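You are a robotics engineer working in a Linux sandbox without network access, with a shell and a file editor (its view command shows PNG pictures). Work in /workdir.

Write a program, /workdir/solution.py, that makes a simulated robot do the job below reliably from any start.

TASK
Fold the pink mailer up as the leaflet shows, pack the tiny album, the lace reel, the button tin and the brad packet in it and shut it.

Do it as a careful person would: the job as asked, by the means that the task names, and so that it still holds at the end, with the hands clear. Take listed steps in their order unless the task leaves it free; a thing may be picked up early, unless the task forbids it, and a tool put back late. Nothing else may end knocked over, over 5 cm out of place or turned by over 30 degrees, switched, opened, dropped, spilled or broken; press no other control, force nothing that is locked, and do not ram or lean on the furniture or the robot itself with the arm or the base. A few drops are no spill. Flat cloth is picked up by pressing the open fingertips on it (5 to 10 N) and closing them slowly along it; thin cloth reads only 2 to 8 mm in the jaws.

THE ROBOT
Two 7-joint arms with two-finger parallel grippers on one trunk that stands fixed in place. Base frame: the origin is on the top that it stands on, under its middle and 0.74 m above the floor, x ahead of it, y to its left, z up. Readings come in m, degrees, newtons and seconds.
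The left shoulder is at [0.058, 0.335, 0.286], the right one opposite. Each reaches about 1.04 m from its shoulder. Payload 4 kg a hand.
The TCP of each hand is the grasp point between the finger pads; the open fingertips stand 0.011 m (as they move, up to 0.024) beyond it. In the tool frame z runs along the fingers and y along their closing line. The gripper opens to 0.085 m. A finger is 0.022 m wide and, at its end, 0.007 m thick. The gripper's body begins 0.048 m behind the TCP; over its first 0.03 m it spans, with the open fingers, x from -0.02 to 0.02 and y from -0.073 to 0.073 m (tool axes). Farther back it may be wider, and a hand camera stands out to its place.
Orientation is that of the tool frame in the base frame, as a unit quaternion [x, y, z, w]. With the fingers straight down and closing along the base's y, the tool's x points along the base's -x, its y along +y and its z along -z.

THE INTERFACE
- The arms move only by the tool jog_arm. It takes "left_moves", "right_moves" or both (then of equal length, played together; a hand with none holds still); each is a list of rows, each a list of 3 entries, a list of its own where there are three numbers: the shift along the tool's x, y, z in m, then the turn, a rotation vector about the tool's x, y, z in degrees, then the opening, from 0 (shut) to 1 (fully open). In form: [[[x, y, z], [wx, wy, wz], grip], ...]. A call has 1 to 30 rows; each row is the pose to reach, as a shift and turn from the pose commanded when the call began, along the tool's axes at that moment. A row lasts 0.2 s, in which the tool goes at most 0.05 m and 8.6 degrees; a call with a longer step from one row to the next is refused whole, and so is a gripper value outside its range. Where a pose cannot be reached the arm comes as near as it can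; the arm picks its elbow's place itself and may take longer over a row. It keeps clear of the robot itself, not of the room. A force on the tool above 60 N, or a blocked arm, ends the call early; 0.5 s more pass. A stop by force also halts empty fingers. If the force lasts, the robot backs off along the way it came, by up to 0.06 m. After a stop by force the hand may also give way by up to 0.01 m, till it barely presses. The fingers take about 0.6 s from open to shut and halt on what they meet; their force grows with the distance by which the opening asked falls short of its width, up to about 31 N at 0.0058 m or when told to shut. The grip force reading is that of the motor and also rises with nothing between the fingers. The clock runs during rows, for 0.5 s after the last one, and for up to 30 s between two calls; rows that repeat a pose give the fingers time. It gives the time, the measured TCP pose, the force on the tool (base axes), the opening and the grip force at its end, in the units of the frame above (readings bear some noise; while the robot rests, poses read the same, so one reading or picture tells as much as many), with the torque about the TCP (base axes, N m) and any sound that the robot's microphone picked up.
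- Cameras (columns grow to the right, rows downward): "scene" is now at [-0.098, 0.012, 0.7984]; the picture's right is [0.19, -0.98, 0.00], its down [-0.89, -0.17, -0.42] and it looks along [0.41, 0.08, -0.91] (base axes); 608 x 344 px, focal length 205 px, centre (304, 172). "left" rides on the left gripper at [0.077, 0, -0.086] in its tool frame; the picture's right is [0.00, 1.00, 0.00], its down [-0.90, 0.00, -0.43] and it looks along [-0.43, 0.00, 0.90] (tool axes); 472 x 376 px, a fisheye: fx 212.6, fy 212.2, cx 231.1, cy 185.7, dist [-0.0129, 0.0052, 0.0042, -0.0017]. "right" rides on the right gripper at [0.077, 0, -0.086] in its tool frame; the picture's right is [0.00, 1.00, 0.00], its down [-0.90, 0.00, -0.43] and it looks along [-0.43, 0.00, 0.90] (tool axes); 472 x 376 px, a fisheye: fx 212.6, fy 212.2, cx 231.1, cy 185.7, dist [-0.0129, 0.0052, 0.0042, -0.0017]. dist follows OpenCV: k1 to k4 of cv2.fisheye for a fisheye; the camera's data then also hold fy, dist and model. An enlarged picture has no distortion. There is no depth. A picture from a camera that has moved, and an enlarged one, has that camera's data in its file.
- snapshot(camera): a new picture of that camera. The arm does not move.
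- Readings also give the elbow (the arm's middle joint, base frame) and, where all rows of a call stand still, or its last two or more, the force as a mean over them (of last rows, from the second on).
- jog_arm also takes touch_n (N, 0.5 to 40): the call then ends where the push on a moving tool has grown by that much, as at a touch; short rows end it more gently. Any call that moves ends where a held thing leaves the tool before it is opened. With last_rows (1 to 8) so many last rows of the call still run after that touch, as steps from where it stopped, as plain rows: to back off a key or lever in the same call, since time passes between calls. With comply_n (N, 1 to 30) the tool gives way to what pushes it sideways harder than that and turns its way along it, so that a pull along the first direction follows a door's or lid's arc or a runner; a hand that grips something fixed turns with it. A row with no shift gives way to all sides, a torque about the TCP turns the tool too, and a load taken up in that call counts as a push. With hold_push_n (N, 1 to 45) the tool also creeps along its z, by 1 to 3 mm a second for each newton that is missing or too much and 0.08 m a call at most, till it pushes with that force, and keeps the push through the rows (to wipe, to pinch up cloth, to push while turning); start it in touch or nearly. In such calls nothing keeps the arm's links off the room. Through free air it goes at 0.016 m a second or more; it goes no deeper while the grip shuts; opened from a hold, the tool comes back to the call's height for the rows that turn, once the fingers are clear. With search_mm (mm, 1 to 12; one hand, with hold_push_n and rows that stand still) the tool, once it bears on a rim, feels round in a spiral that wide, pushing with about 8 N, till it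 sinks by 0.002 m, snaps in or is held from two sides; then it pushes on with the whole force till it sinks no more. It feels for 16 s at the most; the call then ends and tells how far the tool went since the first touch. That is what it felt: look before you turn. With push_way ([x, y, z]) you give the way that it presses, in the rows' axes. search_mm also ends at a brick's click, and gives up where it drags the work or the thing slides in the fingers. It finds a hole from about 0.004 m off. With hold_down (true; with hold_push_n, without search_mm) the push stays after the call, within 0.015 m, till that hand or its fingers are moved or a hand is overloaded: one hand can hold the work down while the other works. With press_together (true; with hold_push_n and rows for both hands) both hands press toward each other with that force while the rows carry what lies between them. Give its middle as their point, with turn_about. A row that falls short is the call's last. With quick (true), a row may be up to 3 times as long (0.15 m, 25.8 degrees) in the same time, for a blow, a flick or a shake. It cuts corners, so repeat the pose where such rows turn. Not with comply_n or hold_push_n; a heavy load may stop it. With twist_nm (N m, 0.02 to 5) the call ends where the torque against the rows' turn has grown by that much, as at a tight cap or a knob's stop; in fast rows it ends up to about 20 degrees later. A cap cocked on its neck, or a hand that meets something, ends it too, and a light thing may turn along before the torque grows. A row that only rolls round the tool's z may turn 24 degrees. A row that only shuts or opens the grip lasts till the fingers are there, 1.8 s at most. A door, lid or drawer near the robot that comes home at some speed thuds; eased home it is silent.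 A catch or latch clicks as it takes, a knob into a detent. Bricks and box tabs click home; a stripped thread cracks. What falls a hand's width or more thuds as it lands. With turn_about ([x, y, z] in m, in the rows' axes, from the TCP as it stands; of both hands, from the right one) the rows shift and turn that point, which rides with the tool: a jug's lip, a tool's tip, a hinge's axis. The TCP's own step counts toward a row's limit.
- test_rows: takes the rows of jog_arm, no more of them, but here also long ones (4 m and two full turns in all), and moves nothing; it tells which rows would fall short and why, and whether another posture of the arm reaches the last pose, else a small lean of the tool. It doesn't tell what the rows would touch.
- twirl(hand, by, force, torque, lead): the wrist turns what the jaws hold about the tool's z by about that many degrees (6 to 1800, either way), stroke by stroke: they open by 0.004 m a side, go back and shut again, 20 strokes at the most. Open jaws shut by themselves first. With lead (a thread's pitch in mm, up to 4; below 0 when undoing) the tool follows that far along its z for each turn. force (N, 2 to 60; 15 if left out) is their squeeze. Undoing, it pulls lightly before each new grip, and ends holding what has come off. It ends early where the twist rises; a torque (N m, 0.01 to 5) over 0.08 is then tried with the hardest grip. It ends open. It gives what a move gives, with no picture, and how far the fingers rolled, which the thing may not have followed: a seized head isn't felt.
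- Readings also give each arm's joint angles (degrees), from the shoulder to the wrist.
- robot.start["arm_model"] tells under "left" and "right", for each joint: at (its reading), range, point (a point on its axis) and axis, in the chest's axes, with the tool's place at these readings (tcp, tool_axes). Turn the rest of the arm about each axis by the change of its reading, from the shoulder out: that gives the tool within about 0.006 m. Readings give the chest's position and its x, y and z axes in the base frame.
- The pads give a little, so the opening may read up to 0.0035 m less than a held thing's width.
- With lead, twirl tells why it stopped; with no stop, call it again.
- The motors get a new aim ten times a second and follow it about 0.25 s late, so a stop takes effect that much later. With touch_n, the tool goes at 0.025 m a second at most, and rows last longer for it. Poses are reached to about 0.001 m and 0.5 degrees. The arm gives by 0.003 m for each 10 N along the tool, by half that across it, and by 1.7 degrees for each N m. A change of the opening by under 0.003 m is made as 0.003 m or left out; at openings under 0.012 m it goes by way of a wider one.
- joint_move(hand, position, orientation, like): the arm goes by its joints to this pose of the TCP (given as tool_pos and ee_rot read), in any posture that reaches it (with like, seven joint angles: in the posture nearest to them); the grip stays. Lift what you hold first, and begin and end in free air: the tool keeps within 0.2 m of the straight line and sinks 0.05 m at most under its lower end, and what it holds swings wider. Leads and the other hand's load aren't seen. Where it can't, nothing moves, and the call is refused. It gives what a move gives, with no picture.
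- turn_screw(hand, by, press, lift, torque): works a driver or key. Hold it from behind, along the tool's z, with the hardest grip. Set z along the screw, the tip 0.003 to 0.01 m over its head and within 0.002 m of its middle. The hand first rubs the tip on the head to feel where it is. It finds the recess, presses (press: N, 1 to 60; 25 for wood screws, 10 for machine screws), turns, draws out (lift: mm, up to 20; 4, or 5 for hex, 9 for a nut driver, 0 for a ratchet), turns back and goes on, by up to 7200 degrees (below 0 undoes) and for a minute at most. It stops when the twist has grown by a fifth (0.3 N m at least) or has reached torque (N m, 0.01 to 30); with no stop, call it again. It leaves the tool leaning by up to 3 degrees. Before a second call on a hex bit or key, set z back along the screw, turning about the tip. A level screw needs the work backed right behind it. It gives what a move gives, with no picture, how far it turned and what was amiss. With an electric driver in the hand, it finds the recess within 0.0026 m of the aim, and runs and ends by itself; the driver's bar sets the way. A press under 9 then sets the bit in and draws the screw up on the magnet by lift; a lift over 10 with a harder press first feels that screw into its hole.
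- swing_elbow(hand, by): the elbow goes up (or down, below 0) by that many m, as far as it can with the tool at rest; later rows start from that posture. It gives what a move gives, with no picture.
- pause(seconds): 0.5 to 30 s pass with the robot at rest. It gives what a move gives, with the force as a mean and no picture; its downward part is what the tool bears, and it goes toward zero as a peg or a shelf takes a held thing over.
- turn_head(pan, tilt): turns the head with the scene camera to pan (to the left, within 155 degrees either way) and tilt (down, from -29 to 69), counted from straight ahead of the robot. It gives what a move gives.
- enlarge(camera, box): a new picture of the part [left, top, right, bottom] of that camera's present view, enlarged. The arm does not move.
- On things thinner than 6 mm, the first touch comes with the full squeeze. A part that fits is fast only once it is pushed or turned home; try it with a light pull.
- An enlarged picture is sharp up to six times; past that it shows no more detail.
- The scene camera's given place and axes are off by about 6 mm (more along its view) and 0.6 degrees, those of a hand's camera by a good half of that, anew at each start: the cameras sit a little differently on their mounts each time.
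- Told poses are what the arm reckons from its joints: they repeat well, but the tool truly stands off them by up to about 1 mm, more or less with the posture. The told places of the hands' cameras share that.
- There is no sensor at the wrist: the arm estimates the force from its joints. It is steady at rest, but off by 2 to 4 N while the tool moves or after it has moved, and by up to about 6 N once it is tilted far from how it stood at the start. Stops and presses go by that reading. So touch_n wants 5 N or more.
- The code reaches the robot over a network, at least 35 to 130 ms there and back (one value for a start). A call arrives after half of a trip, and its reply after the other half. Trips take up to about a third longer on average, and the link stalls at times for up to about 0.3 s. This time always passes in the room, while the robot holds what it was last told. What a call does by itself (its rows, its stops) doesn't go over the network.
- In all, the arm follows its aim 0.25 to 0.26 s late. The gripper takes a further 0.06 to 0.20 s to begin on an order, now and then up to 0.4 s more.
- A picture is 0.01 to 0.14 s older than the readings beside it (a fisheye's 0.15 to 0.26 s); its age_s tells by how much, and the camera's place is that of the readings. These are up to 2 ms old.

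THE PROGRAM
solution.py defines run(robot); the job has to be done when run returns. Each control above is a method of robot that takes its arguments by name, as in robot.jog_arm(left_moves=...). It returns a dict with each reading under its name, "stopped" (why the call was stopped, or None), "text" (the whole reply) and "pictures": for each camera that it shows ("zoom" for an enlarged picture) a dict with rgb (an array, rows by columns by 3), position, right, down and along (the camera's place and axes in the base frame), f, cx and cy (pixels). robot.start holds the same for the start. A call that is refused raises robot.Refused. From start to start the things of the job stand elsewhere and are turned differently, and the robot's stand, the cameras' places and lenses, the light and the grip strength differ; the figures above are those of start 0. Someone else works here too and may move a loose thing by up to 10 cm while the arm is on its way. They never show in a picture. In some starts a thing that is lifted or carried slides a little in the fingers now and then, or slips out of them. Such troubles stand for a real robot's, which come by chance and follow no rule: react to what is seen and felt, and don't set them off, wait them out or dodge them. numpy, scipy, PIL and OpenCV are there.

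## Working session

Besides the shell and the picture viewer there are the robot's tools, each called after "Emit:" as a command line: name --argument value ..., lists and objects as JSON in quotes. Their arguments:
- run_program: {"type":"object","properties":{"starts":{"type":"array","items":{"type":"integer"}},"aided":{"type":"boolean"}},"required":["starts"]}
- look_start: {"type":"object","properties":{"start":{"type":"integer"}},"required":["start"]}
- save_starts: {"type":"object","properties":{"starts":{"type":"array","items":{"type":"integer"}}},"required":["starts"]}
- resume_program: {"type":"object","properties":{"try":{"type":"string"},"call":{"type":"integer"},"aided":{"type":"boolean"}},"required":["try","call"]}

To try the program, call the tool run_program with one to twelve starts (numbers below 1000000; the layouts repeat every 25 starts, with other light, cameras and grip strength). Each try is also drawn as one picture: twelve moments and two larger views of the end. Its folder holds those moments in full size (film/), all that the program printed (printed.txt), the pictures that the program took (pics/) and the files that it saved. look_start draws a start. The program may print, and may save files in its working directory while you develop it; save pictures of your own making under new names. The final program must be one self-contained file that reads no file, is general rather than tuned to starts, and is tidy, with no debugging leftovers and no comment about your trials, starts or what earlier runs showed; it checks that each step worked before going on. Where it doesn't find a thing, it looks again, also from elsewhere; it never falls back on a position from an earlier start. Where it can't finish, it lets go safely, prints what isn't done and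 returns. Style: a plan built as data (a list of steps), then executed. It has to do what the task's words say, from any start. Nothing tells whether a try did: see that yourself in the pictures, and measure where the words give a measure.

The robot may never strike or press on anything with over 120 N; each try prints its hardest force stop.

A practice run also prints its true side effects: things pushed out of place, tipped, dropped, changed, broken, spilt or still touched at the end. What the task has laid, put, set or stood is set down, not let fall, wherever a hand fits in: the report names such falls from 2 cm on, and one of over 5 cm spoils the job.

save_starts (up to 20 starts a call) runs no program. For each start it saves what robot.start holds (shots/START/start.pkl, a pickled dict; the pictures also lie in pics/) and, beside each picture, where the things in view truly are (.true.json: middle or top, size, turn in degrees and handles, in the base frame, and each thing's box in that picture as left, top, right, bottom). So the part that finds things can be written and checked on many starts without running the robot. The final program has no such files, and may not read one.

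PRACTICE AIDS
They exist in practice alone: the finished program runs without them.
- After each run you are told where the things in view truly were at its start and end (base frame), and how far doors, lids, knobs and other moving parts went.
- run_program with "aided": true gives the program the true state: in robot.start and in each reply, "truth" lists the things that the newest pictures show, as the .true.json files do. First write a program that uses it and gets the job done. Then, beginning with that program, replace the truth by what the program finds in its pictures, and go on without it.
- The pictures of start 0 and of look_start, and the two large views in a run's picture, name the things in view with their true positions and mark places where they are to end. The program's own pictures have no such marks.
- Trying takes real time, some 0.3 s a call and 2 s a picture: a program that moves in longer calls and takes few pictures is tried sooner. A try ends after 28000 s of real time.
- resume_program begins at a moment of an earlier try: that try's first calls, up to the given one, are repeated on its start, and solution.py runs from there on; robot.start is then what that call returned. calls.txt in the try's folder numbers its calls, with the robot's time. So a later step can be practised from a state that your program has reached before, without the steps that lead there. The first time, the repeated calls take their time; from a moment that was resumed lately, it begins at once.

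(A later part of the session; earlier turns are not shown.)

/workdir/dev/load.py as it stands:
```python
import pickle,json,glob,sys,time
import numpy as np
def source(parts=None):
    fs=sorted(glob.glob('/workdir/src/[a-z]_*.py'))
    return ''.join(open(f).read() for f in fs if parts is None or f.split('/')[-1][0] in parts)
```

```bash
cd /workdir; cat src/h_hands.py src/h_zeyes.py src/i_job.py
```

```text
# ---------------------------------------------------------------- moving

class Hands:
    """Moves the hands through poses of the base frame."""

    def __init__(self, robot):
        self.robot, self.now, self.heard = robot, robot.start, ""
        self.aim = {hand: self.measured(hand) for hand in HANDS}

    def call(self, name, **args):
        reply = getattr(self.robot, name)(**args)
        if "left_tool_pos" in reply:
            self.now = reply
        self.heard += str(reply.get("heard", ""))
        return reply

    def measured(self, hand):
        return Pose(1000 * np.array(self.now[hand + "_tool_pos"]), Rotation.from_quat(self.now[hand + "_ee_rot"]).as_matrix(),
                    min(FULL_GAP, self.width(hand)))

    def width(self, hand):
        return 1000 * self.now[hand + "_width"]

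    def load(self, hand):
        """How hard the hand bears down."""
        return self.now[hand + "_ft_force"][2]

    def joints(self, hand):
        return np.array(self.now[hand + "_joint angles"])

    def balls(self, hands=HANDS):
        return np.concatenate([np.c_[arm_balls(hand, self.joints(hand)), ARM_RADII] for hand in hands])

    def resync(self, hand):
        self.aim[hand] = self.measured(hand).opened(self.aim[hand].gap)

    def go(self, hand, path, step=48.0, **options):
        """Jogs along a path; returns why it stopped short, or None."""
        rows, restarts = rows_through(self.aim[hand], path, step), 0
        while rows:
            start, part, rows = self.aim[hand], rows[:30], rows[30:]
            moves = [[(start.R.T @ (pose.p - start.p) / 1000).tolist(),
                      np.degrees(Rotation.from_matrix(start.R.T @ pose.R).as_rotvec()).tolist(),
                      float(np.clip(pose.gap / FULL_GAP, 0, 1))] for pose in part]
            reply = self.call("jog_arm", **{hand + "_moves": moves}, **options)
            self.aim[hand] = part[-1]
            why = reply["stopped"] or next((key for key in reply if key.startswith(hand + " hand out of reach")), None)
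            if why:
                self.resync(hand)
                restarts += 1
                if "left the tool" not in why or restarts > 2 + len(path):
                    return why
                # Card that springs off the fingers reads as a lost grip; the stroke goes on from that row.
                row = int(why.split()[3])
                rows = rows_through(self.aim[hand], part[row - 1:] + rows, step)
        return None

    def grip(self, hand, gap):
        self.go(hand, [self.aim[hand].opened(gap)])

    def bear_down(self, hand, path, force, stay=False):
        """Presses down with a hand that is nearly in touch, and keeps doing so if it is to stay."""
        self.go(hand, path, hold_push_n=force, hold_down=stay, push_way=(path[0].R.T @ -UP).tolist())

    def shy_from(self, hand, other):
        """Draws away from the other arm's balls if they are too near for the robot to plan a move."""
        lines = arm_balls(hand, self.joints(hand))[:, None] - other
        apart = norm(lines) - ARM_RADII[:, None] - ARM_RADII
        if apart.min() < 18:
            away = unit(lines.reshape(-1, 3)[apart.argmin()] * vec(1, 1, 0))
            self.go(hand, [self.aim[hand].shifted(away * (30 - apart.min()) + UP * 10)])

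    def stops_near(self, hand, joints):
        """Postures higher up, farther out and parked, by way of which an arm can get to or from this one."""
        places, _, R = chain(hand, joints)
        here, stops = Pose(places[7], R, 0), [np.r_[PARKED[hand][:6], joints[6]]]
        for way in (UP, unit(vec(0.2, SHOULDER[hand][1] / 330, 0.7))):
            stops += list(follow(hand, joints[None], [here.shifted(way * d) for d in (50, 100, 160, 220)])[0, 1::2])
        return [q for q in stops if self_room(hand, q) > 0]

    def fly(self, hand, goal, joints, scenery, bulk=0.0):
        """Goes by the joints to a pose in this posture, round the scenery's points and the other arm.

        bulk is how much a held thing stands out from the fingertips.
        """
        other = arm_balls(OTHER[hand], self.joints(OTHER[hand]))
        self.shy_from(hand, other)
        start, tree = self.joints(hand), cKDTree(scenery)
        radii = ARM_RADII + bulk * (np.arange(len(ARM_RADII)) == 0)

        def cost(a, b):
            track = a + (b - a) * span(0, 1, 4 / max(abs(b - a).max(), 8))[:, None]
            balls = arm_balls(hand, track)
            room = np.min([self_room(hand, track) + 12, gaps(balls, radii, other, ARM_RADII),
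                           (np.minimum(tree.query(balls)[0], balls[..., 2]) - radii).min(-1)], 0)
            travel = norm(np.diff(balls, axis=0)).max(-1)
            return 150 + travel @ (1 + np.exp(np.minimum((16 - np.minimum(room[1:], room[:-1])) / 5, 12)))

        stops = [start, joints] + self.stops_near(hand, start) + self.stops_near(hand, joints)
        costs = np.array([[cost(a, b) if i < j else 0 for j, b in enumerate(stops)] for i, a in enumerate(stops)])
        came_from, at = dijkstra(costs, directed=False, indices=1, return_predecessors=True)[1], 0
        while at != 1:
            at = came_from[at]
            if not self.hop(hand, stops[at], goal if at == 1 else None):
                return False
        return True

    def hop(self, hand, joints, pose=None, halvings=3):
        """Goes straight by the joints; in halves where the tool would swing wide or the robot refuses."""
        start = self.joints(hand)
        places, _, R = chain(hand, start + (joints - start) * np.linspace(0, 1, 20)[:, None])
        tcp, pose = places[:, 7], pose or Pose(places[-1, 7], R[-1], 0)
        line = tcp[0] + (tcp[-1] - tcp[0]) * np.linspace(0, 1, 20)[:, None]
        if norm(tcp[:, None] - line).min(1).max() < 175 and tcp[:, 2].min() > min(tcp[0, 2], tcp[-1, 2]) - 35:
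            with contextlib.suppress(self.robot.Refused):
                reply = self.call("joint_move", hand=hand, position=(pose.p / 1000).tolist(), like=joints.tolist(),
                                  orientation=Rotation.from_matrix(pose.R).as_quat().tolist())
                self.aim[hand] = (self.measured(hand) if reply["stopped"] else pose).opened(self.aim[hand].gap)
                return not reply["stopped"]
        return (halvings > 0 and self.hop(hand, (start + joints) / 2, None, halvings - 1)
                and self.hop(hand, joints, pose, halvings - 1))
# ---------------------------------------------------------------- looking

class Eyes:
    """Takes the pictures and keeps the cameras' mount errors."""

    def __init__(self, hands):
        self.hands, self.overview = hands, None
        self.mounts = {camera: np.zeros(6) for camera in ("scene",) + HANDS}

    def picture(self, data, camera):
        fixed = [TRUNK_BALLS[:7], *BASE_BALLS.values()]
        return Picture(data, self.mounts[camera], np.concatenate([self.hands.balls()] + fixed))

    def snap(self, camera):
        picture = self.picture(self.hands.call("snapshot", camera=camera)["pictures"][camera], camera)
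        if camera == "scene":
            self.overview = picture
        return picture

    def zoom(self, points, margin):
        """An enlarged picture, from the head, of these points and so much round them."""
        view = self.overview
        size, pixels = vec(*view.pink.shape[::-1]), view.pixels(points, self.mounts["scene"])
        low, high = pixels.min(0), pixels.max(0)
        half = size * min(np.max(((high - low) / 2 + margin * view.scale(points.mean(0))) / size), 0.5)
        middle = np.clip((low + high) / 2, half, size - half)
        box = [int(v) for v in np.r_[middle - half, middle + half]]
        return self.picture(self.hands.call("enlarge", camera="scene", box=box)["pictures"]["zoom"], "scene")

    def find_blank(self):
        return search_mailer(self.snap("scene"), FLAT)

    def calibrate(self, place, view_from):
        """Looks at the flat mailer from the head and with one hand's camera, turned both ways; returns its place."""
        def poses_for(hand):
            line = (carry(place, vec(0, 20, 0)) - SHOULDER[hand]) * vec(1, 1, 0)
            ahead, across = unit(line), np.cross(UP, unit(line))
            spot = SHOULDER[hand] * vec(1, 1, 0) + ahead * np.clip(norm(line), 380, 500) + UP * 270
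            return [tool(spot + across * side, across * way, FULL_GAP, ahead * -8) for side, way in ((100, 1), (-100, 1), (0, -1))]

        def look(cameras):
            rough = looks[-1][0] if looks else place
            pictures = {c: self.zoom(carry(rough, outline_cloud(FLAT)), 40) if c == "scene" else self.snap(c) for c in cameras}
            looks.append((search_mailer(pictures["scene"], FLAT, rough), pictures))

        hand, looks = max(HANDS, key=lambda h: min(rough_arm(h, p.p, p.R[:, 2])[0] for p in poses_for(h))), []
        for pose in poses_for(hand):
            view_from(hand, pose)
            look(("scene", hand))
        view_from(hand, None)
        look(("scene",))
        mounts, place = fit_mounts(looks, ("scene", hand))
        self.mounts.update(mounts)
        return place

    def hides(self, hand, place, angles, panels):
        """Whether an arm hides much of these panels, or of the floor, from the head."""
        balls, eye = self.hands.balls([hand]), self.overview.eye
        for name in panels + ["floor"]:
            rays = unit(carry(place, cloud(angles, [name])) - eye)
            if np.mean((norm(np.cross(rays[:, None], balls[:, :3] - eye)) < balls[:, 3] + 10).any(1)) > 0.15:
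                return True
        return False

    def track(self, place, angles, step=None, anywhere=False):
        pass

    def find_goods(self, table, known=None, mailer=None):
        pass


# ---------------------------------------------------------------- the job

MAX_TRIES = 4


class Hitch(Exception):
    """A step was broken off and may be tried again."""


class Job:
    def __init__(self, robot):
        self.hands = Hands(robot)
        self.eyes = Eyes(self.hands)
        self.angles, self.goods, self.passed = dict(FLAT), {}, set()
        self.place = self.planner = self.costs = self.holding = None
        self.first, self.plan = -1, make_plan(-1)

    # ---- the course of the job

    def survey(self):
        """Finds the mailer, sets the cameras right by it, maps the table and plans where to work."""
        for hand in HANDS:
            self.park(hand)
        self.hands.call("turn_head", pan=-8, tilt=62)
        self.place = self.eyes.find_blank()
        self.place = self.eyes.calibrate(self.place, self.view_from)
        overview = self.eyes.snap("scene")
        table = Table(overview, self.place)
        self.goods = self.eyes.find_goods(table)
        middle = np.mean([spot.place for spot in self.goods.values()], 0) - self.place
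        self.first = 1 if np.cross(table.out, UP) @ middle > 0 else -1
        self.plan = make_plan(self.first)
        self.planner = Planner(table, overview.eye)
        self.costs = self.planner.look_ahead(self.plan, self.options)

    def done(self, step):
        if step.good:
            return step.good in self.goods and self.goods[step.good].packed
        if self.angles[step.panel] >= step.least - step.slack * (step.name in self.passed):
            self.passed.add(step.name)
            return True
        return False

    def work(self):
        """Does the first step that isn't done, until there is none."""
        tries = dict.fromkeys((step.name for step in self.plan), 0)
        while True:
            step = next((s for s in self.plan if not self.done(s) and (s.needed or tries[s.name] < 1)), None)
            if step is None:
                return
            tries[step.name] += 1
            if tries[step.name] > MAX_TRIES:
                raise GiveUp(f"could not {step.name}")
            try:
                choice = self.settle(step)
                if step.good:
                    self.pack(step)
                else:
                    self.fold(step, choice, tries[step.name])
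            except Hitch as hitch:
                print(f"{step.name}: {hitch}")

    def finish(self):
        self.let_go()
        for hand in HANDS:
            self.park(hand)

    # ---- getting about

    def scenery(self):
        points = [carry(self.place, cloud(self.angles))] if self.place is not None else [0 * X[None]]
        return np.concatenate(points + [spot.place[None] * vec(1, 1, 0) + 25 * UP for spot in self.goods.values()])

    def make_way(self, hand, postures):
        """Parks the other hand if it is near these postures, unless it holds the mailer."""
        other = OTHER[hand]
        if not (self.holding and self.holding[0] == other):
            if gaps(arm_balls(hand, np.array(postures)), ARM_RADII, self.hands.balls([other])[:, :3], ARM_RADII).min() < 40:
                self.park(other)

    def fly(self, hand, pose, joints, later=(), bulk=0.0):
        """Brings a hand to a pose in free air; the other one makes way for the flight and for the later postures."""
        self.make_way(hand, [*np.linspace(self.hands.joints(hand), joints, 8)[1:], *later])
        if not self.hands.fly(hand, pose, joints, self.scenery(), bulk):
            raise Hitch(f"the {hand} hand did not get there")
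        if not bulk and abs(pose.gap - self.hands.aim[hand].gap) > 1:
            self.hands.grip(hand, pose.gap)

    def park(self, hand):
        joints = np.r_[PARKED[hand][:6], np.clip(self.hands.joints(hand)[6], -150, 150)]
        if abs(self.hands.joints(hand) - joints).max() > 8:
            places, _, R = chain(hand, joints)
            self.hands.fly(hand, Pose(places[7], R, 0), joints, self.scenery())

    def view_from(self, hand, pose):
        """Brings a hand's camera to a pose, or parks it if there is none."""
        if pose is None:
            return self.park(hand)
        postures = postures_for(hand, pose)
        self.fly(hand, pose, postures[(np.minimum(self_room(hand, postures), 40) - posture_unease(postures)).argmax()])

    def play(self, hand, moves):
        """Plays a stroke at the mailer's place. If it is stopped, the hand goes back the way it came."""
        trail = []
        for move in moves:
            path = [pose.at(self.place) for pose in move.poses]
            trail += path
            why = self.hands.bear_down(hand, path, move.press) if move.press else self.hands.go(hand, path, move.step)
            if why:
                reached = min(range(len(trail) - len(path), len(trail)), key=lambda i: norm(trail[i].p - self.hands.aim[hand].p))
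                self.hands.go(hand, trail[:max(reached, 1)][::-1], 25)
                raise Hitch(why)
            if move.dwell:
                self.hands.call("pause", seconds=move.dwell)

    # ---- looking

    def look(self, step=None):
        """Finds the mailer anew and measures what a step has folded; returns how far it has moved."""
        before, watched = self.place, list(step.leaves) if step else []
        for hand in HANDS:
            if step and not (self.holding and self.holding[0] == hand) and self.eyes.hides(hand, self.place, self.angles, watched):
                self.park(hand)
        seen = self.eyes.track(self.place, self.angles, step)
        if seen is None:
            self.finish()
            seen = self.eyes.track(self.place, self.angles, step) or self.eyes.track(self.place, self.angles, step, anywhere=True)
        if seen is None:
            raise GiveUp("the mailer is not to be seen as it should be")
        self.place, self.angles = seen
        return Planner.distance(before, self.place)

    # ---- holding and dragging

    def let_go(self):
        if self.holding:
            hand, self.holding = self.holding[0], None
            self.hands.resync(hand)
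            path = [self.hands.aim[hand].shifted(UP * z) for z in (12, 50, 105)]
            self.make_way(hand, follow(hand, self.hands.joints(hand)[None], path)[0])
            self.hands.go(hand, path)

    def hold(self, choice):
        """Has the other hand hold the mailer down, unless it does so already."""
        hand = OTHER[choice.hand]
        if self.holding and self.holding[0] == hand and self.holding[1] is choice.holder:
            return
        self.let_go()
        low = choice.holder.at(self.place)
        high = follow(hand, choice.holder_joints[None], [low.shifted(UP * z) for z in (45, 90)])[0, -1]
        self.fly(hand, low.shifted(UP * 90), high, [choice.holder_joints])
        if self.look() > 25:
            raise Hitch("the mailer has been moved")
        low = choice.holder.at(self.place)
        self.holding = (hand, choice.holder)
        if self.hands.go(hand, [low.shifted(UP * z) for z in (90, 45, 12, 0)]) is None:
            self.hands.bear_down(hand, [low] * 4, 25 if low.gap else 33, stay=True)
        if self.hands.load(hand) < 15 or self.look() > 12 or not self.holding:
            self.let_go()
            raise Hitch("the hold on the mailer did not take")

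    def options(self, step, angles):
        return [(way, hand) for way in step.ways for hand in HANDS
                if way.suits(angles) and (not step.good or self.pickups(step.good, way, hand))]

    def settle(self, step):
        """Drags the mailer until it lies where the step can be done; returns how to do it."""
        options, (total, rest) = self.options(step, self.angles), self.costs[step.name]
        for attempt in range(4):
            here = self.planner.step_cost(self.place[None], options, self.angles)[0] + rest[self.planner.nearest(self.place)]
            movable = self.angles["front wall"] > 70
            if not movable or here < total.min() + DRAG_COST + 0.4 or attempt > 1:
                choice = self.planner.choose(self.place, options, self.holding)
                if choice:
                    return choice
            route = movable and self.planner.route(self.place, self.angles, total, lambda place: self.planner.choose(place, options))
            if not route:
                break
            self.drag(*route)
        choice = self.planner.choose(self.place, options, self.holding)
        if choice is None:
            raise GiveUp(f"no place was found from which to {step.name}")
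        return choice

    def drag(self, pinch, path):
        """Pinches the front wall and slides the mailer through these places."""
        hand, s, lean = pinch
        self.let_go()
        grip, wide, over = (pinch_front_wall(s, lean, gap).shifted(UP * z) for gap, z in ((0, 1), (42, 0), (42, 75)))
        places = np.concatenate([self.planner.between(a, b, 20)[1:] for a, b in zip(path, path[1:])])
        slide = [grip.at(place) for place in places]
        leave = [grip.opened(36).at(path[-1])] * 3 + [over.opened(36).at(path[-1])]
        choice = self.planner.rehearse(path[-1], Way([]), hand, [], [over.at(self.place), wide.at(self.place)] + slide + leave)
        self.park(OTHER[hand])
        self.fly(hand, over.at(self.place), choice.joints)
        if self.look() > 25:
            raise Hitch("the mailer has been moved")
        self.play(hand, [Move([over, wide] + [grip] * 5)])
        why = "the front wall is not in the fingers"
        if 1 < self.hands.width(hand) < 8:
            why = self.hands.go(hand, slide, 22)
        end = self.hands.aim[hand]
        self.hands.go(hand, [end.opened(36)] * 4 + [end.opened(36).shifted(UP * 75)])
        yaw = heading(end.R[:, 1]) - heading(grip.R[:, 1])
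        self.place = (end.p - carry(UP * yaw, grip.p)) * vec(1, 1, 0) + UP * yaw
        self.look()
        if why:
            raise Hitch(why)

    # ---- the steps

    def fold(self, step, choice, attempt):
        self.hold(choice)
        choice = self.planner.rehearse(self.place, choice.way, choice.hand, [], beside=self.hands.joints(OTHER[choice.hand]))
        self.fly(choice.hand, choice.way.poses[0].at(self.place), choice.joints)
        self.hands.heard = ""
        try:
            self.play(choice.hand, choice.way.moves)
        finally:
            self.look(step)

    def pickups(self, name, way, hand):
        """The grips on a good, where it lies, that suit this way of setting it in; the roomiest first."""
        good, spot = GOODS[name], self.goods[name]
        camera, lean = way.grip
        grip = set_in((0, 0), camera * Y, lean, min(good.width + 16, FULL_GAP)).shifted(UP * (spot.floor - CARD))
        places = spot.place + UP * np.arange(0, 360, 15 if good.round else 180)[:, None]
        room = arms_at(hand, places, [grip, grip.shifted(UP * CARRY_HEIGHT)])[0].min(-1)
        fingers = carry(places, grid([-grip.gap / 2 - 5, grip.gap / 2 + 5], [-9, 9], [0]).reshape(-1, 3))
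        for other in (g for g in self.goods if g != name):
            room = np.minimum(room, 4 * GOODS[other].distance(uncarry(self.goods[other].place, fingers)).min(-1))
        return [(room[i], places[i], grip) for i in np.argsort(-room) if room[i] > 0]

    def pack(self, step):
        name, good = step.good, GOODS[step.good]
        self.let_go()
        setting, picking = self.choose_grips(step)
        hand, (over, down) = setting.hand, picking.way.poses
        self.fly(hand, over.at(picking.place), picking.joints)
        before = self.goods[name]
        self.goods = self.eyes.find_goods(self.planner.table, self.goods, self.place)
        moved = (self.goods[name].place - before.place) * vec(1, 1, not good.round)
        if Planner.distance(moved, 0 * X) > 15:
            raise Hitch(f"the {name} has been moved")
        over, down = (pose.at(picking.place + moved) for pose in (over, down))
        self.hands.go(hand, [over, down.shifted(UP * 30)])
        self.hands.go(hand, [down], 12, touch_n=12)
        self.hands.grip(hand, 0)
        if abs(self.hands.width(hand) - good.width + 1.5) > 5:
            self.hands.grip(hand, down.gap)
            self.hands.go(hand, [over])
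            raise Hitch(f"the {name} is not in the fingers")
        self.hands.go(hand, [over.opened(0)], 25)
        gate, above, slot = (pose.opened(0) for pose in setting.way.poses)
        try:
            self.fly(hand, gate.at(self.place), setting.joints, bulk=20)
        except Hitch:
            pass
        self.look()
        if self.hands.width(hand) > good.width - 8:
            self.hands.go(hand, [pose.at(self.place) for pose in (gate, above, slot.shifted(UP * 28))], 25)
            self.hands.go(hand, [slot.shifted(-UP).at(self.place)], 8, touch_n=8)
            self.hands.grip(hand, good.width + 7)
            self.hands.go(hand, [pose.opened(good.width + 7).at(self.place) for pose in (above, gate)], 30)
        self.goods[name] = Spot(carry(self.place, vec(*good.slot, 0)) + UP * self.place[2], CARD)
        self.park(hand)
        self.look()
        self.goods = self.eyes.find_goods(self.planner.table, self.goods, self.place)

    def choose_grips(self, step):
        """How to set a good in and how to pick it up for that."""
        best = (-np.inf,)
        for way, hand in self.options(step, self.angles):
            setting = self.planner.rehearse(self.place, way, hand, [])
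            for room, place, grip in self.pickups(step.good, way, hand)[:24:3 if GOODS[step.good].round else 1]:
                picking = self.planner.rehearse(place, Way([Move([grip.shifted(UP * CARRY_HEIGHT), grip])]), hand, [])
                score = min(setting.room, picking.room, room, 30) - abs(setting.joints - picking.joints).max() / 15
                best = max(best, (score, setting, picking), key=lambda found: found[0])
        if len(best) == 1:
            raise GiveUp(f"the {step.good} cannot be reached")
        return best[1:]


def run(robot):
    job = Job(robot)
    try:
        job.survey()
        job.work()
    except (GiveUp, Hitch) as trouble:
        print(f"Stopped: {trouble}.")
    job.finish()
    left = [step.name for step in job.plan if step.needed and not job.done(step)]
    print("Not done: " + "; ".join(left) if left else "The mailer is folded, packed and shut.")
```

```bash
cd /workdir; cat src/g_planner.py src/b_arm.py; cat dev/aid.py dev/logs.py dev/build.py
```

```text
# ---------------------------------------------------------------- where to do each step

DRAG_COST = 1.0
PINCHES = [(hand, s, lean) for hand in HANDS for s in SIDES for lean in (0, 22, -22)]


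def flat_points(points):
    return np.c_[points, np.zeros(len(points))]


def arms_at(hand, places, poses):
    """rough_arm for poses of the mailer's frame, at each of its places."""
    tcp, fingers = np.array([p.p for p in poses]), np.array([p.R[:, 2] for p in poses])
    return rough_arm(hand, carry(places, tcp), carry(places * UP, fingers))


def key_poses(poses, count=7):
    """A few poses whose wrists lie as far apart as can be."""
    wrists, keys = np.array([p.p - p.R[:, 2] * HAND for p in poses]), [0]
    while len(keys) < min(count, len(poses)):
        keys.append(norm(wrists[:, None] - wrists[keys]).min(1).argmax())
    return [poses[i] for i in keys]


def holder_rooms(places, way, hand):
    """A quick estimate, for each place and holder, of the room that the other arm has."""
    balls = arms_at(hand, places, key_poses(way.poses))[1]
    room, other = arms_at(OTHER[hand], places, way.holders)
    return np.minimum(room, norm(balls.reshape(len(places), 1, 4 * balls.shape[1], 1, 3) - other[:, :, None]).min((-1, -2)) - 96)


def penalty(room):
    return np.where(room < 0, np.inf, np.clip(1 - room / 40, 0, 1) ** 2)


@dataclass
class Choice:
    """A way to do a step, with the hand and postures in which it was rehearsed."""
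    room: float
    place: np.ndarray
    way: Way
    hand: str
    joints: np.ndarray
    holder: Pose = None
    holder_joints: np.ndarray = None


class Planner:
    """Finds places on the table at which the arms can do the steps, and ways to drag the mailer there."""

    def __init__(self, table, eye):
        self.table, self.eye = table, eye
        steps = grid(span(70, 430, 20), span(-600, 600, 20), np.arange(0, 360, 10))
        places = table.out * (table.offset - steps[..., :1]) + np.cross(UP, table.out) * steps[..., 1:2]
        places[..., 2] = wrap(heading(table.out) - 90 + steps[..., 2])
        usable = (places[..., 0] > 100) & (norm(places[..., :2]) < 720)
        index = np.where(usable, np.cumsum(usable).reshape(usable.shape) - 1, -1)
        pairs = [(index[:-1], index[1:]), (index[:, :-1], index[:, 1:]), (index, np.roll(index, 1, 2))]
        links = np.concatenate([np.c_[a.ravel(), b.ravel()] for a, b in pairs])
        self.places, self.links = places[usable], links[(links >= 0).all(1)]

    @staticmethod
    def distance(a, b):
        return norm(np.concatenate([(a - b)[..., :2], 3 * wrap(a - b)[..., 2:]], -1))

    def nearest(self, place):
        return self.distance(self.places, place).argmin()

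    def lying_room(self, places, angles):
        """How far the mailer is from other things, from the robot and from tipping over the edge."""
        points = outline_cloud(angles)
        room = np.minimum(self.table.room(carry(places, points[points[:, 2] < 40])).min(-1),
                          self.table.inside(carry(places, cloud(angles).mean(0))))
        raised = points[points[:, 2] > 12][::3]
        for post in [0 * X, *SHOULDER.values()] if len(raised) else []:
            room = np.minimum(room, norm(carry(places, raised)[..., :2] - post[:2]).min(-1) - 55)
        return room

    def way_room(self, places, way, hand):
        """A quick estimate of the room that the arms have for a way, at each place."""
        room = np.full(len(places), 60.0)
        if way.on_table:
            room[self.table.inside(carry(places, flat_points(way.on_table))).min(-1) < 4] = -99
        if way.off_table:
            room[self.table.inside(carry(places, flat_points(way.off_table))).max(-1) > -4] = -99
        low = np.concatenate([p.p + HAND_BALLS[:, :3] @ p.R.T for p in way.poses + way.holders])
        low = low[low[:, 2] - np.resize(HAND_BALLS[:, 3], len(low)) < 28]
        live = np.flatnonzero(room > 0)
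        if len(low):
            low = low[np.unique(np.round(low[:, :2] / 30), axis=0, return_index=True)[1]]
            room[live] = np.minimum(room[live], 2 * (self.table.room(carry(places[live], low)).min(-1) - 12))
            live = np.flatnonzero(room > 0)
        room[live] = np.minimum(room[live], arms_at(hand, places[live], key_poses(way.poses))[0].min(-1))
        if way.holders:
            live = live[room[live] > -10]
            room[live] = np.minimum(room[live], holder_rooms(places[live], way, hand).max(-1))
        return room

    def step_cost(self, places, options, angles):
        """What it costs to do a step at each place, given its options (way, hand)."""
        cost = penalty(2 * (self.lying_room(places, angles) - 4))
        live = np.flatnonzero(np.isfinite(cost))
        cost[live] += penalty(np.max([self.way_room(places[live], *option) for option in options], 0))
        askew = 1 - cos(places[:, 2] + 90 - heading(places - self.eye))
        return cost + 0.1 * askew + 3 * np.maximum(askew - 0.6, 0)

    def look_ahead(self, plan, options):
        """For each step and place: the cost of doing it there and all the rest, and of the rest alone."""
        angles, costs = dict(FLAT), []
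        for step in plan:
            costs.append(self.step_cost(self.places, options(step, angles), angles) if angles["front wall"] > 80 else 0)
            angles.update(step.leaves)
        table, rest = {}, np.zeros(len(self.places))
        for step, cost in zip(plan[::-1], costs[::-1]):
            table[step.name] = (cost + rest, rest)
            rest = np.minimum(cost + rest, DRAG_COST + np.min(cost + rest))
        return table

    def rehearse(self, place, way, hand, holders, before=(), beside=None):
        """Runs a stroke on the arm model from many postures, beside each pose of the other hand, and keeps the roomiest."""
        poses = list(before) + [pose.at(place) for pose in way.poses]
        starts = postures_for(hand, poses[0])
        rows = rows_through(poses[0], poses)
        track = follow(hand, starts, rows)
        strayed = norm(chain(hand, track)[0][:, :, 7] - np.array([row.p for row in rows])).max(1) > 3
        track = track[:, np.unique(np.linspace(0, len(rows) - 1, 24).astype(int))]
        balls = arm_balls(hand, track)
        room = np.minimum(np.where(strayed, -99, self_room(hand, track).min(1)), (self.table.clearance(balls[:, :, -8:]) - 70).min((1, 2)))
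        unease = posture_unease(track).mean(1)
        best = None
        for pose in holders or [None]:
            other = OTHER[hand]
            postures = (PARKED[other] if beside is None else beside)[None] if pose is None else postures_for(other, pose.at(place))
            apart = gaps(balls[:, None], ARM_RADII, arm_balls(other, postures)[None, :, None], ARM_RADII).min(-1)
            rooms = np.minimum(np.minimum(room[:, None], apart), self_room(other, postures))
            score = np.minimum(rooms, 45) - unease[:, None] - posture_unease(postures)
            i, j = np.unravel_index(score.argmax(), score.shape)
            if best is None or rooms[i, j] > best.room + 10 and best.room < 30:
                best = Choice(rooms[i, j], place, way, hand, starts[i], pose, postures[j])
        return best

    def choose(self, place, options, holding=None):
        """The best of the options (way, hand) at this place; keeping the hold (hand, pose) that is on counts for one."""
        def held(way, hand):
            return [pose for pose in way.holders if holding and holding[0] != hand and pose is holding[1]]

        rooms = [self.way_room(place[None], *option)[0] for option in options]
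        order = sorted(range(len(options)), key=lambda i: -rooms[i] - 30 * bool(held(*options[i])))
        best = None
        for way, hand in (options[i] for i in order[:6] if rooms[i] > -40):
            ranks = np.argsort(-np.minimum(holder_rooms(place[None], way, hand)[0], 60), kind="stable") if way.holders else []
            choice = self.rehearse(place, way, hand, held(way, hand) + [way.holders[i] for i in ranks[:4]])
            if best is None or choice.room > best.room + 5:
                best = choice
            if best.room > 20:
                break
        return best if best and best.room > 0 else None

    def pinch_room(self, places, pinch):
        hand, s, lean = pinch
        pose = pinch_front_wall(s, lean, 0)
        room, balls = arms_at(hand, places, [pose, pose.shifted(UP * 80)])
        twist = wrap(places[:, 2] + heading(s * X) - heading(balls[:, 0, 1] - SHOULDER[hand]))
        return np.minimum(room.min(-1), 3 * (158 - abs(twist)))

    def route(self, place, angles, goal_cost, accept):
        """The first leg (pinch, places) of the cheapest way to drag the mailer to a place that `accept` agrees to."""
        def toll(places):
            return 1 + (np.maximum(28 - self.lying_room(places, angles), 0) / 5) ** 2

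        n, (a, b), here = len(self.places), self.links.T, self.nearest(place)
        tolls = toll(self.places)
        edges = []
        for layer, pinch in enumerate(PINCHES, 1):
            room = self.pinch_room(self.places, pinch)
            room[here] = min(self.pinch_room(place[None], pinch)[0], room[here] + 20)
            price = tolls + 4 * penalty(room) + (pinch[2] != 0) / 4
            cost = self.distance(self.places[a], self.places[b]) * (price[a] + price[b]) / 3000
            ok, stops = np.isfinite(cost), np.flatnonzero((room > 0) & ((tolls < 8) | (np.arange(n) == here)))
            edges += [np.c_[a[ok] + layer * n, b[ok] + layer * n, cost[ok]],
                      np.c_[stops, stops + layer * n, DRAG_COST / 2 + penalty(room[stops]) / 4]]
        edges = np.concatenate(edges)
        graph = sparse.csr_matrix((edges[:, 2], edges[:, :2].T.astype(int)), shape=(n * (len(PINCHES) + 1),) * 2)
        spent, came_from = dijkstra(graph, directed=False, indices=here, return_predecessors=True)
        total = spent[:n] + goal_cost
        for _ in range(12):
            goal = total.argmin()
            if np.isinf(total[goal]):
                break
            if accept(self.places[goal]):
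                nodes = [goal]
                while nodes[0] != here:
                    nodes.insert(0, came_from[nodes[0]])
                if len(nodes) == 1:
                    return max(PINCHES, key=lambda pinch: self.pinch_room(place[None], pinch)[0]), [place, self.places[goal]]
                leg = list(itertools.takewhile(lambda node: node >= n, nodes[1:]))
                pinch = PINCHES[leg[0] // n - 1]
                return pinch, self.straighten([place] + [self.places[node % n] for node in leg[len(leg) > 1:]],
                                              lambda places: toll(places) + 4 * penalty(self.pinch_room(places, pinch)))
            total[self.distance(self.places, self.places[goal]) < 35] = np.inf
        return None

    def between(self, a, b, step):
        return a + np.r_[(b - a)[:2], wrap(b - a)[2]] * span(0, 1, step / max(self.distance(a, b), step))[:, None]

    def straighten(self, path, price):
        def cost(a, b):
            return self.distance(a, b) * price(self.between(a, b, 8)).mean()

        spent = np.r_[0, np.cumsum([min(cost(a, b), 1e5) for a, b in zip(path, path[1:])])]
        kept = [0]
        while kept[-1] < len(path) - 1:
            i = kept[-1]
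            kept.append(next(j for j in range(len(path) - 1, i, -1) if j == i + 1 or cost(path[i], path[j]) <= spent[j] - spent[i]))
        return [path[i] for i in kept]


# ---------------------------------------------------------------- the arms

HANDS = ("left", "right")
OTHER = {"left": "right", "right": "left"}
SHOULDER = {"left": vec(60, 330, 286), "right": vec(60, -330, 286)}
MIRROR = {"left": vec(-1, 1, 1, 1, 1, 1, 1), "right": vec(1, 1, -1, 1, -1, 1, -1)}
JOINT_LIMIT = vec(175, 126, 175, 145, 175, 117, 175)
UPPER_ARM, FOREARM, HAND = 421.0, 314.0, 309.5
FULL_GAP = 85.0
PARKED = {"left": vec(-15, 0, 0, 95, 0, 70, 0), "right": vec(-15, 0, 0, 95, 0, 70, 0)}

# Balls (x, y, z, radius) that fill a hand, in its tool frame, and the robot's fixed parts, in the base frame.
HAND_BALLS = np.array([(0, 0, 8, 14), (0, 0, -20, 24), (0, 46, -52, 22), (0, -46, -52, 22), (0, 0, -70, 30),
                       (-38, 0, -98, 24), (79, 0, -98, 24), (52, 24, -152, 26), (52, -24, -152, 26),
                       (0, 0, -120, 40), (0, 0, -180, 44), (0, 0, -245, 46), (0, 0, -HAND, 54)], float)
ARM_RADII = np.r_[HAND_BALLS[:, 3], 46, 44, 46, 58, 52, 50, 50]
TRUNK_BALLS = np.array([(10 - z / 4, 0, z, 48 - z / 25) for z in range(40, 760, 60)] + [(-120, 0, 820, 90)], float)
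BASE_BALLS = {hand: np.array([(60, SHOULDER[hand][1], z, 55) for z in (40, 100, 160, 220, 286)], float) for hand in HANDS}


def elbow_for(hand, wrist, swivel=0.0):
    """The elbow's place, swung this far from the top about the line from shoulder to wrist."""
    line = wrist - SHOULDER[hand]
    reach, way = norm(line)[..., None], unit(line)
    along = np.clip((UPPER_ARM ** 2 - FOREARM ** 2 + reach ** 2) / (2 * reach), 1 - UPPER_ARM, UPPER_ARM - 1)
    top = unit(UP - way * way[..., 2:])
    side = top * cos(swivel) + np.cross(way, top) * sin(swivel)
    return SHOULDER[hand] + way * along + side * np.sqrt(UPPER_ARM ** 2 - along ** 2)


def euler_zyz(R, flip):
    a, b, c = np.degrees([np.arctan2(R[1, 2], R[0, 2]), np.arccos(np.clip(R[2, 2], -1, 1)), np.arctan2(R[2, 1], -R[2, 0])])
    return wrap(vec(a + 180, -b, c + 180) if flip else vec(a, b, c))


def joints_for(hand, pose, swivel=0.0, flip=False):
    wrist = pose.p - pose.R[:, 2] * HAND
    elbow = elbow_for(hand, wrist, swivel)
    upper, fore = unit(elbow - SHOULDER[hand]), unit(wrist - elbow)
    hinge = unit(np.cross(upper, fore))
    shoulder, forearm = (np.column_stack([np.cross(hinge, link), hinge, link]) for link in (upper, fore))
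    first = min(euler_zyz(shoulder, False), euler_zyz(shoulder, True), key=lambda a: abs(a[2]))
    last = euler_zyz(forearm.T @ pose.R * [-1, -1, 1], flip)
    return np.r_[first, np.degrees(np.arccos(upper @ fore)), last] * MIRROR[hand]


def postures_for(hand, pose):
    return np.array([joints_for(hand, pose, swivel, flip) for flip in (False, True) for swivel in range(-60, 61, 15)])


def chain(hand, joints):
    """The places of the joints and the TCP, the joints' axes and the tool's axes, for arrays of joint angles."""
    c, s = (f(joints * MIRROR[hand])[..., None] for f in (cos, sin))
    x, y, z, p = (np.broadcast_to(v, joints.shape[:-1] + (3,)) for v in (X, Y, UP, SHOULDER[hand]))
    places, axes = [p], []
    for i, link in enumerate((0, 0, UPPER_ARM, 0, FOREARM, 0, HAND)):
        ci, si = c[..., i, :], s[..., i, :]
        axes.append((y if i % 2 else z) * MIRROR[hand][i])
        if i % 2:
            z, x = ci * z + si * x, ci * x - si * z
        else:
            x, y = ci * x + si * y, ci * y - si * x
        places.append(places[-1] + z * link)
    return np.stack(places, -2), np.stack(axes, -2), np.stack([-x, -y, z], -1)


def follow(hand, joints, rows):
    """The joint angles (posture, row, joint) as the robot jogs through rows with the least joint motion."""
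    track = []
    for pose in rows:
        for share in (0.5, 1, 1):
            places, axes, R = chain(hand, joints)
            miss = np.c_[(pose.p - places[:, 7]) / 1000, Rotation.from_matrix(pose.R @ R.transpose(0, 2, 1)).as_rotvec()]
            Jt = np.concatenate([np.cross(axes, places[:, 7:] - places[:, :7]) / 1000, axes], -1)
            push = np.linalg.solve(Jt.transpose(0, 2, 1) @ Jt + 1e-4 * np.eye(6), miss[..., None] * share)
            joints = joints + np.degrees(Jt @ push)[..., 0]
        track.append(joints)
    return np.stack(track, 1)


def arm_balls(hand, joints):
    """The middles of the balls, of sizes ARM_RADII, that fill an arm."""
    places, _, R = chain(hand, joints)
    elbow, wrist, tcp = (places[..., i, None, :] for i in (3, 5, 7))
    return np.concatenate([tcp + np.einsum("...ij,nj->...ni", R, HAND_BALLS[:, :3]),
                           wrist + (elbow - wrist) * vec(0.25, 0.5, 0.75, 1)[:, None],
                           elbow + (SHOULDER[hand] - elbow) * vec(0.2, 0.45, 0.7)[:, None]], -2)


def gaps(middles, radii, others, other_radii):
    """The least gap between two sets of balls; leading axes broadcast."""
    return (norm(middles[..., :, None, :] - others[..., None, :, :]) - radii[:, None] - other_radii).min((-1, -2))


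def self_room(hand, joints):
    """How far an arm is from its joints' stops (3 mm a degree) and from the robot's fixed parts."""
    balls = arm_balls(hand, joints)
    fixed, own = np.r_[TRUNK_BALLS, BASE_BALLS[OTHER[hand]]], BASE_BALLS[hand]
    return np.min([3 * (JOINT_LIMIT - abs(joints)).min(-1), 3 * (abs(joints[..., 3]) - 20),
                   gaps(balls, ARM_RADII, fixed[:, :3], fixed[:, 3]),
                   gaps(balls[..., :-5, :], ARM_RADII[:-5], own[:, :3], own[:, 3])], 0)


def posture_unease(joints):
    """A small cost for a swung elbow and a turned-over wrist, which make the ways there long."""
    return abs(joints[..., 2]) / 10 + np.maximum(abs(joints[..., 4]) - 80, 0) / 6


def rough_arm(hand, tcp, fingers):
    """For arrays of TCPs and finger directions: a quick self_room with the elbow on top, and balls of 48 mm along the arm."""
    wrist = tcp - fingers * HAND
    elbow = elbow_for(hand, wrist)
    reach = norm(wrist - SHOULDER[hand])
    bend = np.degrees(np.arccos(np.clip((unit(wrist - elbow) * fingers).sum(-1), -1, 1)))
    balls = np.stack([tcp - fingers * 170, wrist, (wrist + elbow) / 2, elbow], -2)
    posts = [norm(balls[..., :3, :2]).min(-1) - 98] + [norm(balls[..., :2, :2] - s[:2]).min(-1) - 110 for s in SHOULDER.values()]
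    return np.min([reach - 250, 2 * (718 - reach), 3 * (116 - bend)] + posts, 0), balls




# ================= development harness
import pickle, os, time as _time
_T = {}; _FRESH = []; _N = [0]; _LOG = []
_call = Hands.call
def _c(self, name, **a):
    _N[0] += 1
    try: r = _call(self, name, **a)
    except self.robot.Refused as x:
        _N[0] -= 1; print('   REFUSED', name, str(x)[:200]); raise
    if r.get('truth') and r.get('pictures') and name in ('snapshot', 'enlarge'):
        _FRESH[:] = []
        for t in r['truth']:
            n = t['name'].replace('pink mailer ', '').replace('lid wing', 'wing').replace('tuck flap', 'tuck'); _T[n] = t; _FRESH.append(n)
    if r.get('heard'): print('   heard', _N[0], r['heard'])
    if VERB and name == 'jog_arm':
        for h in HANDS:
            if h + '_moves' in a and (len(a[h + '_moves']) <= 2 or 'hold_push_n' in a) and norm(np.array(r[h + '_ft_force'])) > 12: print('        F', _N[0], np.round(r[h + '_ft_force']).tolist(), 'z %.1f' % self.measured(h).tip[2], 'w %.1f' % self.width(h), (r['stopped'] or '')[:60])
    if r.get('stopped') and 'left the tool' not in r['stopped']: print('   stopped', _N[0], name, r['stopped'][:160])
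    for k in r:
        if 'out of reach' in k: print('   reach', _N[0], k[:120], str(r[k])[:160])
    return r
Hands.call = _c
def true_place():
    V = {'front wall': (0, -66.5), 'back wall': (0, 66.4), 'right outer wall': (108.4, 0), 'left outer wall': (-108.4, 0)}
    A = [(0, 0)]; B = [_T['pink mailer']['centre'][:2]]
    for n in _FRESH:
        if n in V: A.append(V[n]); B.append(_T[n]['pivot'][:2])
    A = np.array(A); B = np.array(B) * 1000; a = A - A.mean(0); c = B - B.mean(0)
    th = np.degrees(np.arctan2((a[:, 0] * c[:, 1] - a[:, 1] * c[:, 0]).sum(), (a * c).sum())) if len(A) > 3 else _T['pink mailer']['yaw']
    return vec(*(B.mean(0) - turn(UP, th)[:2, :2] @ A.mean(0)), th)
def true_goods(mailer):
    out = {}
    for k in GOODS:
        if k in _T:
            t = _T[k]; p = vec(1000 * t['centre'][0], 1000 * t['centre'][1], t['yaw'] + (90 if k == 'tiny album' else 0))
            z = 1000 * t['centre'][2] - GOODS[k].height / 2
            inside = mailer is not None and (abs(uncarry(mailer, p * vec(1, 1, 0))[:2]) < (95, 60)).all()
            out[k] = Spot(p, CARD if inside else (4 if z > 2 else 0), bool(inside))
    return out
def short(n): return ''.join(w[0] for w in n.split() if w != 'the')
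_SHOTS = []
_picture = Eyes.picture
def _p(self, data, camera):
    p = _picture(self, data, camera)
    _SHOTS.append(dict(data=dict(data), camera=camera, mount=self.mounts[camera].copy(), joints={h: self.hands.joints(h) for h in HANDS},
                       truth={k: _T[k] for k in _FRESH}, place=true_place() if 'pink mailer' in _FRESH else None, n=_N[0]))
    return p
Eyes.picture = _p
def dump(kind, **k):
    with open('log.pkl', 'ab') as f: pickle.dump(dict(kind=kind, shots=list(_SHOTS), all_truth=dict(_T), **k), f)
    _SHOTS.clear()
_track, _goods, _cal = Eyes.track, Eyes.find_goods, Eyes.calibrate
def track(self, place, angles, step=None, anywhere=False):
    _SHOTS.clear()
    if MODE == 'truth':
        self.zoom(carry(place, outline_cloud(angles)), 40)
        seen = true_place(), {n: _T[n]['now'] if n in _FRESH and 'now' in _T[n] else (step.leaves.get(n, angles[n]) if step and ('roll' not in step.name or 'click' in self.hands.heard) else (dict(zip(step.leaves, (52, 37, 70))).get(n, angles[n]) if step else angles[n])) for n in angles}
    else: seen = _track(self, place, angles, step, anywhere)
    dump('track', place=place, angles=angles, step=step and step.name, seen=seen, heard=self.hands.heard, overview=self.overview.data)
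    if MODE != 'truth' and 'pink mailer' in _T:
        if seen is None: print('   track: none', _N[0])
        else:
            e = seen[0] - true_place(); e[2] = wrap(e[2])
            off = ' '.join(f"{short(n)} {seen[1][n]:.0f}/{_T[n]['now']:.0f}" for n in _FRESH if n in angles and abs(seen[1][n] - _T[n]['now']) > (7 if step and n == step.panel else 20) and step)
            if norm(e * vec(1, 1, 2)) > 2.5 or off: print('   track', _N[0], 'error', e.round(1), off)
    return seen
def find_goods(self, table, known=None, mailer=None):
    _SHOTS.clear()
    if MODE == 'truth':
        self.snap('scene'); seen = {**(known or {}), **true_goods(mailer and mailer[0] if isinstance(mailer, tuple) else mailer)}
        if not any(s.packed for s in seen.values()) or True: self.zoom(np.array([s.place * vec(1, 1, 0) for s in seen.values() if not s.packed] or [mailer * vec(1, 1, 0)]), 70)
    else:
        seen = _goods(self, table, known, mailer)
        for k, t in true_goods(None).items():
            if k in seen and k in _FRESH:
                e = seen[k].place - t.place; e[2] = 0 if GOODS[k].round else (e[2] + 90) % 180 - 90
                if norm(e * vec(1, 1, .5)) > 3 + 5 * seen[k].packed: print('   goods', _N[0], k, 'error', e.round(1))
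    dump('goods', known=known and {k: vars(v) for k, v in known.items()}, mailer=mailer, seen={k: vars(v) for k, v in seen.items()}, overview=self.overview.data)
    return seen
def calibrate(self, place, view_from):
    _SHOTS.clear(); p = _cal(self, place, view_from); dump('cal', seen=p)
    if 'pink mailer' in _T: e = p - true_place(); e[2] = wrap(e[2]); print('calibrated: error', e.round(1), 'mount', self.mounts['scene'].round(1))
    return p
Eyes.track, Eyes.find_goods, Eyes.calibrate = track, find_goods, calibrate
_count = [0]
class _Stop(Exception): pass
_settle, _fold, _drag, _pack = Job.settle, Job.fold, Job.drag, Job.pack
def settle(self, step):
    hold = self.holding and (self.holding[0], vars(self.holding[1]))
    tab = dict(vars(self.planner.table))
    with open(f'state_{_N[0]}.pkl', 'wb') as f:
        pickle.dump(dict(place=self.place, angles=self.angles, goods={k: vars(v) for k, v in self.goods.items()}, table=tab, hold=hold, mounts=self.eyes.mounts,
                         first=self.first, passed=self.passed, aim={h: vars(p) for h, p in self.hands.aim.items()}, T=dict(_T), n=_N[0]), f)
    if STOP and STOP in step.name: raise _Stop()
    self._n0 = _N[0]; self._step = step.name; _count[0] += 1
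    if STOP and STOP.isdigit() and _count[0] > int(STOP): raise _Stop()
    return _settle(self, step)
def state(self):
    return ' '.join(f"{short(n)}={_T[n]['now']:.0f}" for n in self.angles if n in _FRESH and abs(_T[n].get('now', 0)) > 2.5 and abs(_T[n]['now'] - 90) > 1.5)
def fold(self, step, choice, attempt):
    p0 = self.place
    try: return _fold(self, step, choice, attempt)
    finally: print(f"#{self._n0} t={self.hands.now['time_s']:.0f} {short(step.name)} {choice.hand[0].upper()}{choice.room:.0f} w{[w is choice.way for w in step.ways].index(True)} -> {self.angles[step.panel]:.0f} moved {(self.place - p0).round().astype(int).tolist()} {state(self)}")
def drag(self, pinch, path):
    try: return _drag(self, pinch, path)
    finally: print(f"#{self._n0} t={self.hands.now['time_s']:.0f} DRAG {pinch} n{len(path)} to {path[-1].round().astype(int).tolist()} miss {(self.place - path[-1]).round().astype(int).tolist()} {state(self)}")
def pack(self, step):
    try: return _pack(self, step)
    finally:
        t = true_goods(self.place).get(step.good)
        print(f"#{self._n0} t={self.hands.now['time_s']:.0f} {step.name} {self.goods[step.good].packed if step.good in self.goods else None}", t and (uncarry(self.place, t.place * vec(1, 1, 0))[:2] - GOODS[step.good].slot).round(1), t and round((t.place[2] - self.place[2] + 90) % 180 - 90))
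Job.settle, Job.fold, Job.drag, Job.pack = settle, fold, drag, pack
_play = Job.play
def play(self, hand, moves):
    if not (VERB and any(v in self._step for v in VERB.split(',')) and len(moves) > 1): return _play(self, hand, moves)
    h = self.hands
    for i, m in enumerate(moves):
        k = CHUNK
        for j in range(0, len(m.poses), k):
            part = m.poses[j:j + k]
            try: _play(self, hand, [Move(part, m.step, m.dwell if j + k >= len(m.poses) else 0, m.press)])
            finally:
                F = turn(UP, self.place[2]).T @ h.now[hand + '_ft_force']; err = uncarry(self.place, h.measured(hand).tip) - part[-1].tip
                self.eyes.zoom(carry(self.place, part[-1].tip[None] * vec(.8, .8, .5)), 75); d = true_place() - self.place
                print(f'      {_N[0]} m{i}.{j} F', F.round().astype(int).tolist(), 'err', err.round().astype(int).tolist(), 'w %.0f' % h.width(hand), 'box', (turn(UP, self.place[2]).T @ d).round().astype(int).tolist(), ' '.join(f"{short(n)}={_T[n]['now']:.0f}" for n in self.angles if n in _FRESH and abs(_T[n].get('now', 0)) > 2.5))
Job.play = play
if RESUME:
    def survey(self):
        s = pickle.load(open(RESUME, 'rb')); _N[0] = CALL or s['n']; _T.update(s['T'])
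        self.place, self.angles, self.goods = s['place'], s['angles'], {k: Spot(**v) for k, v in s['goods'].items()}
        self.eyes.mounts = s['mounts']; self.hands.aim = {h: Pose(**p) for h, p in s['aim'].items()}
        self.angles.update(SET)
        table = Table.__new__(Table); vars(table).update(s['table'])
        self.holding = s['hold'] and (s['hold'][0], Pose(**s['hold'][1]))
        self.passed = s.get('passed', set()); self.first = s['first']; self.plan = make_plan(self.first)
        if self.holding:
            for st in self.plan:
                for w in st.ways:
                    for p in w.holders:
                        if np.allclose(p.p, self.holding[1].p) and np.allclose(p.R, self.holding[1].R): self.holding = (self.holding[0], p)
        self.planner = Planner(table, self.eyes.snap('scene').eye); self.costs = self.planner.look_ahead(self.plan, self.options)
    Job.survey = survey
_run = run
def run(robot):
    try: _run(robot)
    except _Stop: print('stopped for the test')
exec(open('/workdir/dev/load.py').read()); exec(source())
def read(run):
    f=open(f'/workdir/runs/{run}/log.pkl','rb'); L=[]
    while True:
        try: L.append(pickle.load(f))
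        except EOFError: return L
def balls_of(joints):
    return np.concatenate([np.c_[arm_balls(h,joints[h]),ARM_RADII] for h in HANDS]+[TRUNK_BALLS[:7],*BASE_BALLS.values()])
def short(n): return ''.join(w[0] for w in n.split() if w != 'the')
# python3 dev/build.py [truth|vision [stop|-] [run-prefix call]]
exec(open('/workdir/dev/load.py').read())
import os
s=source(); A=sys.argv[1:]
if A:
    res=glob.glob(f'/workdir/runs/{A[2]}*/**/state_{A[3]}.pkl',recursive=True)[0] if len(A)>2 else None
    s+=f"\nMODE={A[0]!r}; STOP={A[1] if len(A)>1 and A[1]!='-' else None!r}; RESUME={res!r}; VERB={os.environ.get('V')!r}; CHUNK={os.environ.get('C',4)}; SET={os.environ.get('SET',{})}; CALL={os.environ.get('N')}; MAX_TRIES={os.environ.get('T',2)}\n"+open('/workdir/dev/aid.py').read()
compile(s,'s','exec'); open('/workdir/solution.py','w').write(s); print(len(s.split('\n')),'lines')
```

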